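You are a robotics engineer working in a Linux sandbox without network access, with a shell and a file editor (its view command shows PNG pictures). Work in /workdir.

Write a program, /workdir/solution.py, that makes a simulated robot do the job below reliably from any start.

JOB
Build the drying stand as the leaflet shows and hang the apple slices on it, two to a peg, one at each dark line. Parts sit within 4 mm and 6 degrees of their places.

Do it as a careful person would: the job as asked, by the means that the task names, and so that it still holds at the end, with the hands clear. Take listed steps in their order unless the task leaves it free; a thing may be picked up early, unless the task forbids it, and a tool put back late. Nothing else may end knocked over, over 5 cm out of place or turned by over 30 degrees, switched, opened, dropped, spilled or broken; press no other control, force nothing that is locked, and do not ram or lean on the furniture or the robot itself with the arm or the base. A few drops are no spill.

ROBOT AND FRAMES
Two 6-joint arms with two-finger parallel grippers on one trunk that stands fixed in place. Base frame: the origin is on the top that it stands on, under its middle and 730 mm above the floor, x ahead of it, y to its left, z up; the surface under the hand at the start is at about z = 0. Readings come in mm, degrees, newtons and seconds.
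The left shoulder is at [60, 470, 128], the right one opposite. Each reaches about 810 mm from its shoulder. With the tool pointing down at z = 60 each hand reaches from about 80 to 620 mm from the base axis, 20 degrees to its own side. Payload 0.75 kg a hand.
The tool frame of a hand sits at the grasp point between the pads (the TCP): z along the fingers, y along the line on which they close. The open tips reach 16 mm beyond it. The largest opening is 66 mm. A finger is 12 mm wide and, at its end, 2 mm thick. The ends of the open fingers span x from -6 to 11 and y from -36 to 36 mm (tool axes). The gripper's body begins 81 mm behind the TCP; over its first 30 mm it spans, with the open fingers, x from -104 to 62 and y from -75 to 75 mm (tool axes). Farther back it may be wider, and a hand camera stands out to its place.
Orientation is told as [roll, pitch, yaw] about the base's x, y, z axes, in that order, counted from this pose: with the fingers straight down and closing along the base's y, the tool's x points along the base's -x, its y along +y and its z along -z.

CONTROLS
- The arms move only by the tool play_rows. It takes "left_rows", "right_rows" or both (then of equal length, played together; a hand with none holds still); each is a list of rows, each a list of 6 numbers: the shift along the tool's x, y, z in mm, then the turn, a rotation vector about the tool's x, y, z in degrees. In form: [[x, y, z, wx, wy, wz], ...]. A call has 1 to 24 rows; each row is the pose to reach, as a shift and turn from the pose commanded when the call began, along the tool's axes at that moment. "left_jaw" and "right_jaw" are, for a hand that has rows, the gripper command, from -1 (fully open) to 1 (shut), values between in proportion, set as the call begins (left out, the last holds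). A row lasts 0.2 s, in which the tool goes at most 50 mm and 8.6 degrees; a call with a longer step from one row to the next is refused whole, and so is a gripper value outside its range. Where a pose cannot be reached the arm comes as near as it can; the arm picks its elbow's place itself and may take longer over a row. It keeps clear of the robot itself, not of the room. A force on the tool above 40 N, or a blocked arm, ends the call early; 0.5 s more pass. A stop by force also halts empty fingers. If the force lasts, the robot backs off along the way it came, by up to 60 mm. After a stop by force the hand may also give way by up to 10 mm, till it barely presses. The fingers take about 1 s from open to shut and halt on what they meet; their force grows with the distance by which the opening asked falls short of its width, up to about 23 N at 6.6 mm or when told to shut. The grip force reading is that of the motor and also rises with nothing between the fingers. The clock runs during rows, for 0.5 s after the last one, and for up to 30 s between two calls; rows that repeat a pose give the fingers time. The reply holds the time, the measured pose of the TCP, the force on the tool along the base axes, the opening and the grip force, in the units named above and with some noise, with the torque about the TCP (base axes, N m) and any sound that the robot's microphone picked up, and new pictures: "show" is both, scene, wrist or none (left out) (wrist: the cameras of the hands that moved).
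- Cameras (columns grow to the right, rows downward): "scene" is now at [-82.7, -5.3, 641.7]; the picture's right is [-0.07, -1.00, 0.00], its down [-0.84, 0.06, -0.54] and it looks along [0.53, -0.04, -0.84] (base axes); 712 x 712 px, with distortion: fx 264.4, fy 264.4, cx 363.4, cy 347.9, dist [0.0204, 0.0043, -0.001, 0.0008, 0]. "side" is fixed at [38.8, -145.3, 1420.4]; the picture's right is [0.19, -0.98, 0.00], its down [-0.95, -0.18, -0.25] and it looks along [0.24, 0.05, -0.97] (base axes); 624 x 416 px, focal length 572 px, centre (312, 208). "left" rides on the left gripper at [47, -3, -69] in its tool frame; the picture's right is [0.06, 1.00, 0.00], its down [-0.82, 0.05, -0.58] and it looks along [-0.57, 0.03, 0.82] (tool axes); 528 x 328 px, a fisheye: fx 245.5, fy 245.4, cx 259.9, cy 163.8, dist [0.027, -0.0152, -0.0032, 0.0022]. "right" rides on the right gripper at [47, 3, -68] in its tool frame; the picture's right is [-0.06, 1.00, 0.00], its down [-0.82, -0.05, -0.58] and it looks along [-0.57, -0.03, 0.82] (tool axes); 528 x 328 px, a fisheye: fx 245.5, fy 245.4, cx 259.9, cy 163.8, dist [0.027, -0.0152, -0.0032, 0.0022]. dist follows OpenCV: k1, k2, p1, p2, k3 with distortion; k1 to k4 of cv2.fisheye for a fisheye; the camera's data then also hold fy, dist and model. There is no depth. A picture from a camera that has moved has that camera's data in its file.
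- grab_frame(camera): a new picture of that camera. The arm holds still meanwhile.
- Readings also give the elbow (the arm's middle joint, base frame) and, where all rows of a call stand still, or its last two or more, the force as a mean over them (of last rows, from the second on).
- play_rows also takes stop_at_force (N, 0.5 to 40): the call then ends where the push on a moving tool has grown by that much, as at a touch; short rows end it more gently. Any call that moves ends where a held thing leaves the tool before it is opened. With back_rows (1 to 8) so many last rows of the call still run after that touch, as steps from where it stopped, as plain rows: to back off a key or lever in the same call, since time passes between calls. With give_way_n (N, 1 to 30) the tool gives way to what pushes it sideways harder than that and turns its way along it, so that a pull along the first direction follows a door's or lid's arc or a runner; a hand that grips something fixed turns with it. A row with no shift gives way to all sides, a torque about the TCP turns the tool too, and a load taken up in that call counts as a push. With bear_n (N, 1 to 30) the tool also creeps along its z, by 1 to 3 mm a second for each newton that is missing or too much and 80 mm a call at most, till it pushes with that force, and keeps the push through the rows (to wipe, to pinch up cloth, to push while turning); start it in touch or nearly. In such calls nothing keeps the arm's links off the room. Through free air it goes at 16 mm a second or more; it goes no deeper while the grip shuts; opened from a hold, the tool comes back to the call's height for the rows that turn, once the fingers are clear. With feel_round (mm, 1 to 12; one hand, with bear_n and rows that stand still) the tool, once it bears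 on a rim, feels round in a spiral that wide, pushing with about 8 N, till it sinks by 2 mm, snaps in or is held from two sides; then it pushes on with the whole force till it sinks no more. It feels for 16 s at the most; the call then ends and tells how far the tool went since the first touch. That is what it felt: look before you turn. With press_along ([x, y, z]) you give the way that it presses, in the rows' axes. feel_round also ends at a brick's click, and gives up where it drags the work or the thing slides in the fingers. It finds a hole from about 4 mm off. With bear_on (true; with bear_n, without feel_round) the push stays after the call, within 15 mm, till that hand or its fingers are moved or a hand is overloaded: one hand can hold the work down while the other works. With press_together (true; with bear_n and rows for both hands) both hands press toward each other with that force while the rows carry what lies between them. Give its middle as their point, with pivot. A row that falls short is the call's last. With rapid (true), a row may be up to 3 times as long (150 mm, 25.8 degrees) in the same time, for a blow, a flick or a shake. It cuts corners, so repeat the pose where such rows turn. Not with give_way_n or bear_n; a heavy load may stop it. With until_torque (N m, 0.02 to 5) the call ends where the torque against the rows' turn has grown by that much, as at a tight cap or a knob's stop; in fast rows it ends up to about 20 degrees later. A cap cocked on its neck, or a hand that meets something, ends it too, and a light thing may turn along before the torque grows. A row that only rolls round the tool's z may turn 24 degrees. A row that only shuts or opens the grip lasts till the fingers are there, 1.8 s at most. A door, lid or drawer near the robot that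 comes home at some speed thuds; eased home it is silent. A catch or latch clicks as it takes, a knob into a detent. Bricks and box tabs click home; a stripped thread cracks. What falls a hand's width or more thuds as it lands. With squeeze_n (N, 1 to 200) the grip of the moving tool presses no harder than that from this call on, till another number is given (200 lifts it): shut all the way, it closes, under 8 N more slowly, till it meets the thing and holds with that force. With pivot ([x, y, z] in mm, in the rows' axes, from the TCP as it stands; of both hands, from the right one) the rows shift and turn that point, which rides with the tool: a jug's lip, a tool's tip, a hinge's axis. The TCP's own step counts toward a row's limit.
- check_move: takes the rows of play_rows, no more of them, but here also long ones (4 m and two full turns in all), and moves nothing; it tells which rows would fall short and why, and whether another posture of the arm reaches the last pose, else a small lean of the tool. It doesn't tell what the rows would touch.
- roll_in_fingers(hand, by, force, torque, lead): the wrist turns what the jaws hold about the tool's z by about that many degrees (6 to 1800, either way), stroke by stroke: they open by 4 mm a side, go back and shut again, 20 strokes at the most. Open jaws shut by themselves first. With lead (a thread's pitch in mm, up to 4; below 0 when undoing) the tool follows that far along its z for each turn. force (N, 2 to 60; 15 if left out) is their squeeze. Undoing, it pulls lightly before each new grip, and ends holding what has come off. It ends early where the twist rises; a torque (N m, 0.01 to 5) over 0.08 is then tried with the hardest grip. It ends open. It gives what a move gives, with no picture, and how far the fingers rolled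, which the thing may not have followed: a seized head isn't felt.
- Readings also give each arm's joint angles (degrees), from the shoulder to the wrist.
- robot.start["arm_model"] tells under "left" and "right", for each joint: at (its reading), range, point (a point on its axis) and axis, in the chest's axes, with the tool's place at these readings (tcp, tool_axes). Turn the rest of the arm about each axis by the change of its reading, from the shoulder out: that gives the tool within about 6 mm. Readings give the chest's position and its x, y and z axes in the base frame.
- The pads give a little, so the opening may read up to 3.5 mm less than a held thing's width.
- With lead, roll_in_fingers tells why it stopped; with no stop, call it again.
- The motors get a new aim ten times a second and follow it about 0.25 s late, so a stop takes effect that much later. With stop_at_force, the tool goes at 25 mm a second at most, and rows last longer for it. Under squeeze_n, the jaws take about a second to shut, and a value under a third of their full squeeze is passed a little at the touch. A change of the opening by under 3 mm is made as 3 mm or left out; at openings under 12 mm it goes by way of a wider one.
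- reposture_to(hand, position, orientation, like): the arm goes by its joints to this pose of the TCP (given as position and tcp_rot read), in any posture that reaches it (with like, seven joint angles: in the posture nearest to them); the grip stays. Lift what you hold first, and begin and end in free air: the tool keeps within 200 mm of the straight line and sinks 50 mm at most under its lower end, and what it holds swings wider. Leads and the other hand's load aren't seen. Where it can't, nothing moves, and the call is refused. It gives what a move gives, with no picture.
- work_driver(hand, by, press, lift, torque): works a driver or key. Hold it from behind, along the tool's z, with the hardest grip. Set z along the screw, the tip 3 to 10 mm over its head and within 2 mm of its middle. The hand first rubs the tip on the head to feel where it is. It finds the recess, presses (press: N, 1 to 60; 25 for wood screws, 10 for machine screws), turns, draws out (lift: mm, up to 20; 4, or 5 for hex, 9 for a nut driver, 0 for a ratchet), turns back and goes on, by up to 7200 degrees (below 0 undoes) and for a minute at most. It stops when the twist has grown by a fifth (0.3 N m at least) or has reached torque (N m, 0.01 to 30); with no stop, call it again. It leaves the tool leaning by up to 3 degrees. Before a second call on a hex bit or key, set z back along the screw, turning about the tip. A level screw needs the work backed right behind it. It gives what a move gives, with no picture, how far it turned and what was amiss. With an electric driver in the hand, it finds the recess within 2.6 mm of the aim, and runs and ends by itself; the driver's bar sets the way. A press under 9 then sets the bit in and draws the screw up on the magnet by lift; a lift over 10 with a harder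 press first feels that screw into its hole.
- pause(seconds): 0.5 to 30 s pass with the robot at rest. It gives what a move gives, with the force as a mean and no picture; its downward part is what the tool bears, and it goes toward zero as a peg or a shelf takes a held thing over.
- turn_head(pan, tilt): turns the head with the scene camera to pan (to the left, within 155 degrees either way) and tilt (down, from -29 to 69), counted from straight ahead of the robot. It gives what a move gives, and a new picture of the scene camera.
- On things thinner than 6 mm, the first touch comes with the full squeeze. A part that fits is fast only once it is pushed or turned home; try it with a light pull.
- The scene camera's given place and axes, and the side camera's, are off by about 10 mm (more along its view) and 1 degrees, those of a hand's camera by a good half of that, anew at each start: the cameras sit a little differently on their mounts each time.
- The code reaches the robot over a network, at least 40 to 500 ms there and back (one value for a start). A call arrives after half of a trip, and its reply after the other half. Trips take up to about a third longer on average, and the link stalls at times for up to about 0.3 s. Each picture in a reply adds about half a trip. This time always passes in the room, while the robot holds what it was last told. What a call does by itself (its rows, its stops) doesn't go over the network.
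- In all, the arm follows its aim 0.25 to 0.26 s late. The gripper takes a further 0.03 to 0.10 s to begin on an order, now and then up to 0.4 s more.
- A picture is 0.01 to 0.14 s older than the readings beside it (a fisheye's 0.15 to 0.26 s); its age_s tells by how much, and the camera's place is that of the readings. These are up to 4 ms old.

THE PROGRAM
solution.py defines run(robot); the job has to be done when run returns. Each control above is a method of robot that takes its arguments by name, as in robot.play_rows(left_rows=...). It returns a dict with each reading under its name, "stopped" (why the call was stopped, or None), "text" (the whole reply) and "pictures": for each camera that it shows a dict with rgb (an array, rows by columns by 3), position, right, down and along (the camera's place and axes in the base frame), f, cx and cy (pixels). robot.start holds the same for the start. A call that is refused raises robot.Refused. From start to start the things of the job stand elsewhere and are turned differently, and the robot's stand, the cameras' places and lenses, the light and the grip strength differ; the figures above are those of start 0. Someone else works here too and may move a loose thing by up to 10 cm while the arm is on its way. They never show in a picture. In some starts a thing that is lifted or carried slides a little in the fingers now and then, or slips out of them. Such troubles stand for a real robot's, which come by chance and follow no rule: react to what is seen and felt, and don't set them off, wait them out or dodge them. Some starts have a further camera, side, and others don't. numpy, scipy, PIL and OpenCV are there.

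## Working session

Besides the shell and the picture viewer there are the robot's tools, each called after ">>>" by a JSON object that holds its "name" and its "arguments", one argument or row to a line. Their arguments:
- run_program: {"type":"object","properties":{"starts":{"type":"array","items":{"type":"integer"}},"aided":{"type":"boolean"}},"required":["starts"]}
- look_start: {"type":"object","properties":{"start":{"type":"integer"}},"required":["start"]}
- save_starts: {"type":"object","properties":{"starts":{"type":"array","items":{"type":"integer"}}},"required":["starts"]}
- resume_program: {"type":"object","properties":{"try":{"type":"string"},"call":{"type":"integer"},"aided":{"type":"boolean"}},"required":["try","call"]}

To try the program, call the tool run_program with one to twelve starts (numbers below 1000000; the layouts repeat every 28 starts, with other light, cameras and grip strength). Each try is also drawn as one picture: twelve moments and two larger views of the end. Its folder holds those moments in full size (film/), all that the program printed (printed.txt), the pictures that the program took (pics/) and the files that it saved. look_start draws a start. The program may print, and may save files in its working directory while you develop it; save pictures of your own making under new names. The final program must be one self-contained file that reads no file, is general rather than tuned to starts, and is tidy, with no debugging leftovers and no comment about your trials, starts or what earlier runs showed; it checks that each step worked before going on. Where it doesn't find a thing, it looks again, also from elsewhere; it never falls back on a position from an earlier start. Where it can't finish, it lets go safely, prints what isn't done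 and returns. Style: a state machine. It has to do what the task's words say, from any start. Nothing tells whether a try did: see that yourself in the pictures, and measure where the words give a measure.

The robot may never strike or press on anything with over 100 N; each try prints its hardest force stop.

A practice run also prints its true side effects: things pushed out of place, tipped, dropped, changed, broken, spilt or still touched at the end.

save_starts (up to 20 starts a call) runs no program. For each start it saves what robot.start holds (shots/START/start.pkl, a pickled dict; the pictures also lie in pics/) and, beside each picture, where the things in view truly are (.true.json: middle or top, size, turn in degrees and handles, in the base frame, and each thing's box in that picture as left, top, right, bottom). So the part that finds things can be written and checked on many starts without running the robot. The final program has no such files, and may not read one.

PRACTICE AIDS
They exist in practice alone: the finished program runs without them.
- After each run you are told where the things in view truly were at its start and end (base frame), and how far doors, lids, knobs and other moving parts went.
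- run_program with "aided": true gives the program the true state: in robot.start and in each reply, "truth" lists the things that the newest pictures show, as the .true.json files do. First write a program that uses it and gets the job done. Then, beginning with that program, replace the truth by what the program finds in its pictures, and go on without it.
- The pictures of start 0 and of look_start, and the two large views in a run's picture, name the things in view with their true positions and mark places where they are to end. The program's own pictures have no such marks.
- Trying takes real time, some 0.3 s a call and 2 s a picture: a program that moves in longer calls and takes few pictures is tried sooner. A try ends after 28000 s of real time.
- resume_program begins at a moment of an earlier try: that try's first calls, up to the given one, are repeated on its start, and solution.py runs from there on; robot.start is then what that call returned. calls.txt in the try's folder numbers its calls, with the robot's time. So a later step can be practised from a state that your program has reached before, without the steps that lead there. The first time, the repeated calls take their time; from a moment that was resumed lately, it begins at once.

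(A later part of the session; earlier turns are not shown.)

>>> {"name": "run_program", "arguments": {
  "starts": [1,3,14,20,17,18,21,22,23,25]
}}

```text
start 1: the program ran to its end; ended at 1628 s after 801 calls; force stops 0; side effects: none; picture: runs/043_start1/film.png
truly, at the start (base frame, mm): drying stand foot middle [461.0, -122.0, 29.0], turned -97.0 degrees; forked mast middle [141.0, 21.0, 73.0], turned 158.0 degrees; cross bar middle [267.0, -101.0, 15.0], turned 112.0 degrees; drying peg middle [445.0, 216.0, 27.0], turned -116.0 degrees; cored apple slice middle [299.0, -366.0, 38.0], turned -102.0 degrees; cored apple slice middle [283.0, -444.0, 38.0], turned -102.0 degrees; drying peg middle [426.0, 177.0, 27.0], turned -116.0 degrees; cored apple slice middle [342.0, -375.0, 38.0], turned -102.0 degrees; cored apple slice middle [326.0, -453.0, 38.0], turned -102.0 degrees; drying peg middle [408.0, 140.0, 27.0], turned -116.0 degrees; cored apple slice middle [385.0, -384.0, 38.0], turned -102.0 degrees; cored apple slice middle [369.0, -462.0, 38.0], turned -102.0 degrees; drying peg middle [390.0, 103.0, 27.0], turned -116.0 degrees; cored apple slice middle [428.0, -393.0, 38.0], turned -102.0 degrees; cored apple slice middle [412.0, -471.0, 38.0], turned -102.0 degrees; peg rest middle [408.0, 163.0, 14.0], turned -116.0 degrees
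truly, at the end (base frame, mm): drying stand foot middle [461.0, -122.0, 29.0], turned -97.0 degrees; forked mast middle [514.0, -128.0, 97.0], turned 83.0 degrees; cross bar middle [512.0, -128.0, 155.0], turned 83.0 degrees; drying peg middle [441.0, -244.0, 148.0], turned 78.0 degrees; cored apple slice middle [479.0, 2.0, 143.0], turned -92.0 degrees; cored apple slice middle [459.0, -169.0, 143.0], turned 86.0 degrees; drying peg middle [450.0, -167.0, 148.0], turned 94.0 degrees; cored apple slice middle [467.0, -77.0, 143.0], turned 90.0 degrees; cored apple slice middle [451.0, -246.0, 143.0], turned -94.0 degrees; drying peg middle [461.0, -78.0, 148.0], turned 93.0 degrees; cored apple slice middle [435.0, 5.0, 138.0], turned -94.0 degrees; cored apple slice middle [413.0, -165.0, 138.0], turned 86.0 degrees; drying peg middle [470.0, 2.0, 148.0], turned -100.0 degrees; cored apple slice middle [422.0, -74.0, 138.0], turned 88.0 degrees; cored apple slice middle [403.0, -239.0, 138.0], turned -100.0 degrees; slice rack middle [355.0, -418.0, 12.0], turned -102.0 degrees
undone [] end DONE 14 calls 801 real 1670

start 3: the program ran to its end; ended at 1579 s after 703 calls; force stops 0; side effects: none; picture: runs/043_start3/film.png
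truly, at the start (base frame, mm): drying stand foot middle [479.0, -190.0, 29.0], turned 3.0 degrees; forked mast middle [261.0, 34.0, 73.0], turned 120.0 degrees; cross bar middle [120.0, -219.0, 15.0], turned 82.0 degrees; drying peg middle [345.0, 267.0, 27.0], turned -80.0 degrees; cored apple slice middle [245.0, -406.0, 38.0], turned -75.0 degrees; cored apple slice middle [266.0, -484.0, 38.0], turned -75.0 degrees; drying peg middle [353.0, 224.0, 27.0], turned -80.0 degrees; cored apple slice middle [287.0, -395.0, 38.0], turned -75.0 degrees; cored apple slice middle [308.0, -472.0, 38.0], turned -75.0 degrees; drying peg middle [360.0, 184.0, 27.0], turned -80.0 degrees; cored apple slice middle [330.0, -384.0, 38.0], turned -75.0 degrees; cored apple slice middle [351.0, -461.0, 38.0], turned -75.0 degrees; drying peg middle [367.0, 143.0, 27.0], turned -80.0 degrees; cored apple slice middle [372.0, -372.0, 38.0], turned -75.0 degrees; cored apple slice middle [393.0, -450.0, 38.0], turned -75.0 degrees; peg rest middle [347.0, 202.0, 14.0], turned -80.0 degrees
truly, at the end (base frame, mm): drying stand foot middle [479.0, -190.0, 29.0], turned 3.0 degrees; forked mast middle [477.0, -137.0, 97.0], turned 3.0 degrees; cross bar middle [477.0, -139.0, 155.0], turned -177.0 degrees; drying peg middle [353.0, -202.0, 148.0], turned 180.0 degrees; cored apple slice middle [436.0, -188.0, 143.0], turned 179.0 degrees; cored apple slice middle [602.0, -180.0, 143.0], turned -22.0 degrees; drying peg middle [436.0, -198.0, 148.0], turned -174.0 degrees; cored apple slice middle [352.0, -192.0, 143.0], turned 155.0 degrees; cored apple slice middle [522.0, -185.0, 143.0], turned -5.0 degrees; drying peg middle [523.0, -193.0, 148.0], turned 177.0 degrees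; cored apple slice middle [440.0, -233.0, 138.0], turned 3.0 degrees; cored apple slice middle [604.0, -226.0, 138.0], turned -6.0 degrees; drying peg middle [603.0, -190.0, 148.0], turned -29.0 degrees; cored apple slice middle [353.0, -240.0, 138.0], turned 0.0 degrees; cored apple slice middle [525.0, -230.0, 138.0], turned -5.0 degrees; slice rack middle [319.0, -428.0, 12.0], turned -75.0 degrees
undone [] end DONE 14 calls 703 real 1542

start 14: the program ran to its end; ended at 1666 s after 721 calls; force stops 0; side effects: none; picture: runs/043_start14/film.png
truly, at the start (base frame, mm): drying stand foot middle [397.0, -158.0, 29.0], turned 104.0 degrees; forked mast middle [170.0, 111.0, 73.0], turned 3.0 degrees; cross bar middle [208.0, -209.0, 15.0], turned -102.0 degrees; drying peg middle [395.0, 203.0, 27.0], turned -75.0 degrees; cored apple slice middle [401.0, -396.0, 38.0], turned -88.0 degrees; cored apple slice middle [403.0, -476.0, 38.0], turned -88.0 degrees; drying peg middle [406.0, 160.0, 27.0], turned -75.0 degrees; cored apple slice middle [445.0, -395.0, 38.0], turned -88.0 degrees; cored apple slice middle [447.0, -475.0, 38.0], turned -88.0 degrees; drying peg middle [416.0, 121.0, 27.0], turned -75.0 degrees; cored apple slice middle [489.0, -393.0, 38.0], turned -88.0 degrees; cored apple slice middle [491.0, -473.0, 38.0], turned -88.0 degrees; drying peg middle [427.0, 81.0, 27.0], turned -75.0 degrees; cored apple slice middle [533.0, -392.0, 38.0], turned -88.0 degrees; cored apple slice middle [535.0, -472.0, 38.0], turned -88.0 degrees; peg rest middle [401.0, 138.0, 14.0], turned -75.0 degrees
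truly, at the end (base frame, mm): drying stand foot middle [397.0, -158.0, 29.0], turned 104.0 degrees; forked mast middle [345.0, -172.0, 97.0], turned -76.0 degrees; cross bar middle [347.0, -171.0, 155.0], turned -76.0 degrees; drying peg middle [434.0, -280.0, 148.0], turned -87.0 degrees; cored apple slice middle [363.0, -37.0, 143.0], turned -75.0 degrees; cored apple slice middle [404.0, -204.0, 143.0], turned 98.0 degrees; drying peg middle [414.0, -200.0, 148.0], turned 135.0 degrees; cored apple slice middle [381.0, -114.0, 143.0], turned 85.0 degrees; cored apple slice middle [424.0, -282.0, 143.0], turned 99.0 degrees; drying peg middle [391.0, -112.0, 148.0], turned 136.0 degrees; cored apple slice middle [406.0, -25.0, 138.0], turned 90.0 degrees; cored apple slice middle [449.0, -190.0, 138.0], turned 99.0 degrees; drying peg middle [371.0, -35.0, 148.0], turned 110.0 degrees; cored apple slice middle [427.0, -103.0, 138.0], turned 100.0 degrees; cored apple slice middle [469.0, -271.0, 138.0], turned 97.0 degrees; slice rack middle [467.0, -434.0, 12.0], turned -88.0 degrees
undone [] end DONE 14 calls 721 real 1613

start 20: the program ran to its end; ended at 1634 s after 798 calls; force stops 0; side effects: none; picture: runs/043_start20/film.png
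truly, at the start (base frame, mm): drying stand foot middle [392.0, -114.0, 29.0], turned 96.0 degrees; forked mast middle [154.0, -118.0, 73.0], turned 151.0 degrees; cross bar middle [238.0, -103.0, 15.0], turned -93.0 degrees; drying peg middle [432.0, 292.0, 27.0], turned -85.0 degrees; cored apple slice middle [367.0, -403.0, 38.0], turned -65.0 degrees; cored apple slice middle [401.0, -475.0, 38.0], turned -65.0 degrees; drying peg middle [436.0, 248.0, 27.0], turned -85.0 degrees; cored apple slice middle [406.0, -384.0, 38.0], turned -65.0 degrees; cored apple slice middle [441.0, -456.0, 38.0], turned -65.0 degrees; drying peg middle [440.0, 208.0, 27.0], turned -85.0 degrees; cored apple slice middle [446.0, -365.0, 38.0], turned -65.0 degrees; cored apple slice middle [480.0, -438.0, 38.0], turned -65.0 degrees; drying peg middle [444.0, 166.0, 27.0], turned -85.0 degrees; cored apple slice middle [486.0, -346.0, 38.0], turned -65.0 degrees; cored apple slice middle [520.0, -419.0, 38.0], turned -65.0 degrees; slice rack middle [443.0, -411.0, 12.0], turned -65.0 degrees
truly, at the end (base frame, mm): drying stand foot middle [392.0, -114.0, 29.0], turned 96.0 degrees; forked mast middle [339.0, -120.0, 97.0], turned 96.0 degrees; cross bar middle [340.0, -120.0, 155.0], turned 96.0 degrees; drying peg middle [411.0, -237.0, 148.0], turned 126.0 degrees; cored apple slice middle [394.0, -158.0, 143.0], turned -89.0 degrees; cored apple slice middle [374.0, 11.0, 143.0], turned 75.0 degrees; drying peg middle [403.0, -158.0, 148.0], turned 130.0 degrees; cored apple slice middle [400.0, -238.0, 143.0], turned 95.0 degrees; cored apple slice middle [384.0, -69.0, 143.0], turned 88.0 degrees; drying peg middle [392.0, -68.0, 148.0], turned 128.0 degrees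; cored apple slice middle [439.0, -152.0, 137.0], turned 91.0 degrees; cored apple slice middle [422.0, 16.0, 138.0], turned 75.0 degrees; drying peg middle [384.0, 10.0, 148.0], turned 101.0 degrees; cored apple slice middle [447.0, -233.0, 138.0], turned 91.0 degrees; cored apple slice middle [428.0, -62.0, 138.0], turned 78.0 degrees; slice rack middle [442.0, -411.0, 12.0], turned -65.0 degrees
undone [] end DONE 14 calls 798 real 1612

start 17: the program ran to its end; ended at 1371 s after 675 calls; force stops 0; side effects: none; picture: runs/043_start17/film.png
truly, at the start (base frame, mm): drying stand foot middle [363.0, -134.0, 29.0], turned -96.0 degrees; forked mast middle [438.0, 259.0, 73.0], turned -89.0 degrees; cross bar middle [166.0, -81.0, 15.0], turned 101.0 degrees; drying peg middle [287.0, 229.0, 27.0], turned -74.0 degrees; cored apple slice middle [340.0, -392.0, 38.0], turned -93.0 degrees; cored apple slice middle [336.0, -472.0, 38.0], turned -93.0 degrees; drying peg middle [300.0, 187.0, 27.0], turned -74.0 degrees; cored apple slice middle [384.0, -394.0, 38.0], turned -93.0 degrees; cored apple slice middle [379.0, -474.0, 38.0], turned -93.0 degrees; drying peg middle [311.0, 148.0, 27.0], turned -74.0 degrees; cored apple slice middle [428.0, -397.0, 38.0], turned -93.0 degrees; cored apple slice middle [423.0, -476.0, 38.0], turned -93.0 degrees; drying peg middle [323.0, 108.0, 27.0], turned -74.0 degrees; cored apple slice middle [472.0, -399.0, 38.0], turned -93.0 degrees; cored apple slice middle [467.0, -479.0, 38.0], turned -93.0 degrees; leaflet middle [578.0, 119.0, 133.0], turned -90.0 degrees
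truly, at the end (base frame, mm): drying stand foot middle [363.0, -134.0, 29.0], turned -96.0 degrees; forked mast middle [416.0, -139.0, 97.0], turned -96.0 degrees; cross bar middle [414.0, -140.0, 155.0], turned -96.0 degrees; drying peg middle [344.0, -258.0, 148.0], turned 83.0 degrees; cored apple slice middle [381.0, -10.0, 143.0], turned 91.0 degrees; cored apple slice middle [361.0, -179.0, 143.0], turned 85.0 degrees; drying peg middle [353.0, -177.0, 148.0], turned -101.0 degrees; cored apple slice middle [371.0, -87.0, 143.0], turned 89.0 degrees; cored apple slice middle [353.0, -258.0, 143.0], turned -90.0 degrees; drying peg middle [362.0, -87.0, 148.0], turned -99.0 degrees; cored apple slice middle [336.0, -6.0, 138.0], turned 86.0 degrees; cored apple slice middle [318.0, -174.0, 138.0], turned 85.0 degrees; drying peg middle [370.0, -9.0, 148.0], turned -95.0 degrees; cored apple slice middle [326.0, -81.0, 138.0], turned 85.0 degrees; cored apple slice middle [307.0, -253.0, 138.0], turned 86.0 degrees; slice rack middle [403.0, -435.0, 12.0], turned -93.0 degrees
undone [] end DONE 14 calls 675 real 1402

start 18: the program ran to its end; ended at 1307 s after 651 calls; force stops 1, the hardest at 43 N; side effects: none; picture: runs/043_start18/film.png
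truly, at the start (base frame, mm): drying stand foot middle [460.0, -133.0, 29.0], turned -90.0 degrees; forked mast middle [212.0, -168.0, 73.0], turned -37.0 degrees; cross bar middle [316.0, -181.0, 15.0], turned -83.0 degrees; drying peg middle [395.0, 231.0, 27.0], turned -91.0 degrees; cored apple slice middle [292.0, -409.0, 38.0], turned -102.0 degrees; cored apple slice middle [275.0, -487.0, 38.0], turned -102.0 degrees; drying peg middle [394.0, 188.0, 27.0], turned -91.0 degrees; cored apple slice middle [335.0, -418.0, 38.0], turned -102.0 degrees; cored apple slice middle [318.0, -496.0, 38.0], turned -102.0 degrees; drying peg middle [394.0, 147.0, 27.0], turned -91.0 degrees; cored apple slice middle [378.0, -427.0, 38.0], turned -102.0 degrees; cored apple slice middle [361.0, -506.0, 38.0], turned -102.0 degrees; drying peg middle [394.0, 105.0, 27.0], turned -91.0 degrees; cored apple slice middle [421.0, -437.0, 38.0], turned -102.0 degrees; cored apple slice middle [404.0, -515.0, 38.0], turned -102.0 degrees; peg rest middle [384.0, 167.0, 14.0], turned -91.0 degrees
truly, at the end (base frame, mm): drying stand foot middle [460.0, -133.0, 29.0], turned -90.0 degrees; forked mast middle [514.0, -133.0, 97.0], turned -90.0 degrees; cross bar middle [512.0, -134.0, 155.0], turned -90.0 degrees; drying peg middle [455.0, -258.0, 148.0], turned 88.0 degrees; cored apple slice middle [465.0, -9.0, 143.0], turned -84.0 degrees; cored apple slice middle [464.0, -176.0, 143.0], turned -87.0 degrees; drying peg middle [455.0, -177.0, 148.0], turned 89.0 degrees; cored apple slice middle [464.0, -91.0, 143.0], turned -85.0 degrees; cored apple slice middle [465.0, -257.0, 143.0], turned 94.0 degrees; drying peg middle [455.0, -90.0, 148.0], turned -92.0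 degrees; cored apple slice middle [417.0, -7.0, 138.0], turned 96.0 degrees; cored apple slice middle [418.0, -176.0, 138.0], turned -94.0 degrees; drying peg middle [455.0, -8.0, 148.0], turned -100.0 degrees; cored apple slice middle [419.0, -91.0, 138.0], turned -115.0 degrees; cored apple slice middle [418.0, -257.0, 138.0], turned -93.0 degrees; slice rack middle [348.0, -462.0, 12.0], turned -102.0 degrees
undone [] end DONE 14 calls 651 real 1335

start 21: the program ran to its end; ended at 2185 s after 843 calls; force stops 0; side effects: none; picture: runs/043_start21/film.png
truly, at the start (base frame, mm): drying stand foot middle [441.0, -151.0, 29.0], turned -87.0 degrees; forked mast middle [298.0, 8.0, 73.0], turned -78.0 degrees; cross bar middle [205.0, -149.0, 15.0], turned 98.0 degrees; drying peg middle [448.0, 195.0, 27.0], turned -77.0 degrees; cored apple slice middle [392.0, -432.0, 38.0], turned -88.0 degrees; cored apple slice middle [395.0, -512.0, 38.0], turned -88.0 degrees; drying peg middle [458.0, 153.0, 27.0], turned -77.0 degrees; cored apple slice middle [436.0, -430.0, 38.0], turned -88.0 degrees; cored apple slice middle [439.0, -510.0, 38.0], turned -88.0 degrees; drying peg middle [467.0, 114.0, 27.0], turned -77.0 degrees; cored apple slice middle [480.0, -428.0, 38.0], turned -88.0 degrees; cored apple slice middle [483.0, -508.0, 38.0], turned -88.0 degrees; drying peg middle [477.0, 73.0, 27.0], turned -77.0 degrees; cored apple slice middle [524.0, -426.0, 38.0], turned -88.0 degrees; cored apple slice middle [527.0, -506.0, 38.0], turned -88.0 degrees; peg rest middle [453.0, 131.0, 14.0], turned -77.0 degrees
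truly, at the end (base frame, mm): drying stand foot middle [388.0, -191.0, 29.0], turned -88.0 degrees; forked mast middle [441.0, -189.0, 97.0], turned -88.0 degrees; cross bar middle [440.0, -190.0, 155.0], turned 92.0 degrees; drying peg middle [387.0, -317.0, 148.0], turned 91.0 degrees; cored apple slice middle [395.0, -237.0, 143.0], turned -90.0 degrees; cored apple slice middle [387.0, -69.0, 143.0], turned -87.0 degrees; drying peg middle [384.0, -236.0, 148.0], turned 93.0 degrees; cored apple slice middle [396.0, -317.0, 143.0], turned 94.0 degrees; cored apple slice middle [389.0, -147.0, 143.0], turned 96.0 degrees; drying peg middle [380.0, -149.0, 148.0], turned -95.0 degrees; cored apple slice middle [349.0, -237.0, 138.0], turned 94.0 degrees; cored apple slice middle [341.0, -72.0, 138.0], turned -87.0 degrees; drying peg middle [377.0, -68.0, 148.0], turned -87.0 degrees; cored apple slice middle [349.0, -318.0, 138.0], turned 94.0 degrees; cored apple slice middle [341.0, -152.0, 138.0], turned -87.0 degrees; slice rack middle [459.0, -469.0, 12.0], turned -88.0 degrees
undone [] end DONE 14 calls 843 real 1971

start 22: the program ran to its end; ended at 1031 s after 446 calls; force stops 0; side effects: none; picture: runs/043_start22/film.png
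truly, at the start (base frame, mm): drying stand foot middle [434.0, -222.0, 29.0], turned 8.0 degrees; forked mast middle [269.0, 158.0, 73.0], turned 43.0 degrees; cross bar middle [398.0, -48.0, 15.0], turned -177.0 degrees; drying peg middle [464.0, 184.0, 27.0], turned -83.0 degrees; cored apple slice middle [232.0, -387.0, 38.0], turned -95.0 degrees; cored apple slice middle [224.0, -467.0, 38.0], turned -95.0 degrees; drying peg middle [469.0, 140.0, 27.0], turned -83.0 degrees; cored apple slice middle [275.0, -391.0, 38.0], turned -95.0 degrees; cored apple slice middle [268.0, -471.0, 38.0], turned -95.0 degrees; drying peg middle [474.0, 100.0, 27.0], turned -83.0 degrees; cored apple slice middle [319.0, -395.0, 38.0], turned -95.0 degrees; cored apple slice middle [311.0, -475.0, 38.0], turned -95.0 degrees; drying peg middle [479.0, 59.0, 27.0], turned -83.0 degrees; cored apple slice middle [363.0, -400.0, 38.0], turned -95.0 degrees; cored apple slice middle [355.0, -479.0, 38.0], turned -95.0 degrees; peg rest middle [462.0, 119.0, 14.0], turned -83.0 degrees
truly, at the end (base frame, mm): drying stand foot middle [434.0, -222.0, 29.0], turned 8.0 degrees; forked mast middle [426.0, -167.0, 97.0], turned 8.0 degrees; cross bar middle [426.0, -167.0, 154.0], turned -173.0 degrees; drying peg middle [388.0, -230.0, 151.0], turned -174.0 degrees; cored apple slice middle [232.0, -387.0, 38.0], turned -95.0 degrees; cored apple slice middle [224.0, -467.0, 38.0], turned -95.0 degrees; drying peg middle [478.0, -218.0, 151.0], turned -172.0 degrees; cored apple slice middle [275.0, -391.0, 38.0], turned -95.0 degrees; cored apple slice middle [268.0, -471.0, 38.0], turned -95.0 degrees; drying peg middle [558.0, -208.0, 151.0], turned 2.0 degrees; cored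 apple slice middle [319.0, -395.0, 38.0], turned -95.0 degrees; cored apple slice middle [311.0, -475.0, 38.0], turned -95.0 degrees; drying peg middle [675.0, -215.0, 6.0], turned -129.0 degrees; cored apple slice middle [363.0, -400.0, 38.0], turned -95.0 degrees; cored apple slice middle [355.0, -479.0, 38.0], turned -95.0 degrees; slice rack middle [293.0, -433.0, 12.0], turned -95.0 degrees
undone ['hole 1', 'inner line of peg 2', 'inner line of peg 4', 'inner line of peg 1', 'inner line of peg 3', 'outer line of peg 2', 'outer line of peg 4', 'outer line of peg 1', 'outer line of peg 3'] end DONE 5 calls 446 real 1094

start 23: the program ran to its end; ended at 1121 s after 457 calls; force stops 0; side effects: none; picture: runs/043_start23/film.png
truly, at the start (base frame, mm): drying stand foot middle [403.0, -136.0, 29.0], turned 87.0 degrees; forked mast middle [206.0, -50.0, 73.0], turned 20.0 degrees; cross bar middle [234.0, -449.0, 15.0], turned 89.0 degrees; drying peg middle [393.0, 222.0, 27.0], turned -87.0 degrees; cored apple slice middle [367.0, -390.0, 38.0], turned -102.0 degrees; cored apple slice middle [351.0, -468.0, 38.0], turned -102.0 degrees; drying peg middle [396.0, 179.0, 27.0], turned -87.0 degrees; cored apple slice middle [410.0, -399.0, 38.0], turned -102.0 degrees; cored apple slice middle [394.0, -477.0, 38.0], turned -102.0 degrees; drying peg middle [398.0, 138.0, 27.0], turned -87.0 degrees; cored apple slice middle [453.0, -407.0, 38.0], turned -102.0 degrees; cored apple slice middle [437.0, -486.0, 38.0], turned -102.0 degrees; drying peg middle [401.0, 96.0, 27.0], turned -87.0 degrees; cored apple slice middle [496.0, -416.0, 38.0], turned -102.0 degrees; cored apple slice middle [480.0, -495.0, 38.0], turned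 -102.0 degrees; peg rest middle [387.0, 158.0, 14.0], turned -87.0 degrees
truly, at the end (base frame, mm): drying stand foot middle [403.0, -136.0, 29.0], turned 87.0 degrees; forked mast middle [348.0, -133.0, 97.0], turned -94.0 degrees; cross bar middle [348.0, -133.0, 154.0], turned -94.0 degrees; drying peg middle [400.0, -41.0, 30.0], turned -65.0 degrees; cored apple slice middle [367.0, -390.0, 38.0], turned -102.0 degrees; cored apple slice middle [351.0, -468.0, 38.0], turned -102.0 degrees; drying peg middle [402.0, -181.0, 151.0], turned 71.0 degrees; cored apple slice middle [410.0, -399.0, 38.0], turned -102.0 degrees; cored apple slice middle [394.0, -477.0, 38.0], turned -102.0 degrees; drying peg middle [409.0, -91.0, 151.0], turned 89.0 degrees; cored apple slice middle [453.0, -407.0, 38.0], turned -102.0 degrees; cored apple slice middle [437.0, -486.0, 38.0], turned -102.0 degrees; drying peg middle [415.0, -11.0, 151.0], turned 90.0 degrees; cored apple slice middle [496.0, -416.0, 38.0], turned -102.0 degrees; cored apple slice middle [480.0, -495.0, 38.0], turned -102.0 degrees; slice rack middle [423.0, -442.0, 12.0], turned -102.0 degrees
undone ['hole 1', 'inner line of peg 2', 'inner line of peg 4', 'inner line of peg 1', 'inner line of peg 3', 'outer line of peg 2', 'outer line of peg 4', 'outer line of peg 1', 'outer line of peg 3'] end DONE 5 calls 457 real 1120

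start 25: the program ran to its end; ended at 2021 s after 905 calls; force stops 0; side effects: none; picture: runs/043_start25/film.png
truly, at the start (base frame, mm): drying stand foot middle [568.0, -225.0, 29.0], turned -171.0 degrees; forked mast middle [461.0, -71.0, 73.0], turned -177.0 degrees; cross bar middle [215.0, -85.0, 15.0], turned -80.0 degrees; drying peg middle [384.0, 222.0, 27.0], turned -73.0 degrees; cored apple slice middle [373.0, -427.0, 38.0], turned -77.0 degrees; cored apple slice middle [391.0, -505.0, 38.0], turned -77.0 degrees; drying peg middle [397.0, 181.0, 27.0], turned -73.0 degrees; cored apple slice middle [416.0, -417.0, 38.0], turned -77.0 degrees; cored apple slice middle [434.0, -495.0, 38.0], turned -77.0 degrees; drying peg middle [408.0, 142.0, 27.0], turned -73.0 degrees; cored apple slice middle [459.0, -407.0, 38.0], turned -77.0 degrees; cored apple slice middle [477.0, -485.0, 38.0], turned -77.0 degrees; drying peg middle [420.0, 102.0, 27.0], turned -73.0 degrees; cored apple slice middle [501.0, -397.0, 38.0], turned -77.0 degrees; cored apple slice middle [519.0, -475.0, 38.0], turned -77.0 degrees; peg rest middle [393.0, 158.0, 14.0], turned -73.0 degrees
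truly, at the end (base frame, mm): drying stand foot middle [568.0, -225.0, 29.0], turned -171.0 degrees; forked mast middle [577.0, -278.0, 97.0], turned -171.0 degrees; cross bar middle [577.0, -276.0, 155.0], turned 9.0 degrees; drying peg middle [443.0, -239.0, 147.0], turned 12.0 degrees; cored apple slice middle [524.0, -234.0, 143.0], turned -163.0 degrees; cored apple slice middle [689.0, -205.0, 143.0], turned -165.0 degrees; drying peg middle [522.0, -227.0, 148.0], turned 14.0 degrees; cored apple slice middle [445.0, -246.0, 142.0], turned -168.0 degrees; cored apple slice middle [612.0, -219.0, 143.0], turned -163.0 degrees; drying peg middle [610.0, -212.0, 148.0], turned -167.0 degrees; cored apple slice middle [515.0, -191.0, 138.0], turned 18.0 degrees; cored apple slice middle [680.0, -163.0, 138.0], turned -165.0 degrees; drying peg middle [689.0, -199.0, 149.0], turned 16.0 degrees; cored apple slice middle [435.0, -201.0, 137.0], turned 14.0 degrees; cored apple slice middle [601.0, -175.0, 138.0], turned -168.0 degrees; slice rack middle [445.0, -451.0, 12.0], turned -77.0 degrees
undone [] end DONE 14 calls 905 real 1926
```

```bash
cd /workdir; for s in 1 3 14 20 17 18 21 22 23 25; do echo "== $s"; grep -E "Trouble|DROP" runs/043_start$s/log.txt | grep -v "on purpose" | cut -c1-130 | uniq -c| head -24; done
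```

```text
== 1
      1 DROPPED bar [ 459. -119.  200.]
      1 DROPPED peg2 [468. -79. 154.]
      1 DROPPED slice3 [ 292. -429.  123.]
== 3
      1 DROPPED peg3 [434.  82. 107.]
      1 DROPPED slice1 [ 297. -362.  130.]
== 14
      1 DROPPED peg0 [418. 225.  74.]
      1 DROPPED slice0 [ 535. -210.  338.]
== 20
      1 DROPPED mast [ 201. -109.  122.]
      1 DROPPED peg3 [446.  49. 117.]
      1 Trouble in PICK: the right arm was stopped: stopped in row 8 (right hand): the held thing left the tool; the commanded pose is now
      1 DROPPED slice0 [ 499. -159.  153.]
      1 Trouble in LINE_UP: the slice0 is not where it should be
== 17
      1 DROPPED bar [178. -83. 216.]
      1 DROPPED peg1 [383.  82. 187.]
      1 DROPPED slice5 [ 258. -501.  161.]
== 18
      1 DROPPED peg0 [ 425. -218.  222.]
      1 Trouble in PICK: the right arm was stopped: stopped in row 2 (right hand): the force on the tool passed its limit at 43 N (the rea
      1 DROPPED slice4 [ 344. -305.  149.]
== 21
      1 Trouble in BRING: the foot is not where it should be
      1 DROPPED bar [ 297. -148.  180.]
      1 DROPPED peg2 [ 343. -113.  209.]
      1 DROPPED slice1 [ 311. -327.  233.]
== 22
      1 DROPPED peg3 [ 617. -190.  163.]
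     11 Trouble in PICK: no hand can bring a peg to the hole 1
== 23
      1 DROPPED peg0 [417. -76. 275.]
     10 Trouble in PICK: no hand can bring a peg to the hole 1
== 25
      1 DROPPED bar [ 561. -224.  194.]
      1 DROPPED peg1 [436. 189.  85.]
      1 DROPPED slice1 [ 619. -344.  283.]
      1 Trouble in ADJUST: the slice5 is not where it should be
```

```bash
cd /workdir; ls; ls runs | tail; wc -l src/*
```

```text
__pycache__
dev
mont.py
pics
runs
shots
solution.py
src
src_ctx10
src_ctx11
src_ctx12
src_ctx13
src_ctx14
src_ctx4
src_ctx5
src_ctx6
src_ctx7
src_ctx8
src_ctx9
start0
v
043_start1
043_start14
043_start17
043_start18
043_start20
043_start21
043_start22
043_start23
043_start25
043_start3
      0 src/__pycache__
    165 src/a_geometry.py
    321 src/b_shapes.py
    224 src/c_vision.py
    211 src/d_world.py
    179 src/e_search.py
    104 src/f_plan.py
    168 src/g_arms.py
    250 src/h_grips.py
    730 src/i_job.py
   2352 totalwc: src/__pycache__: Is a directory
```

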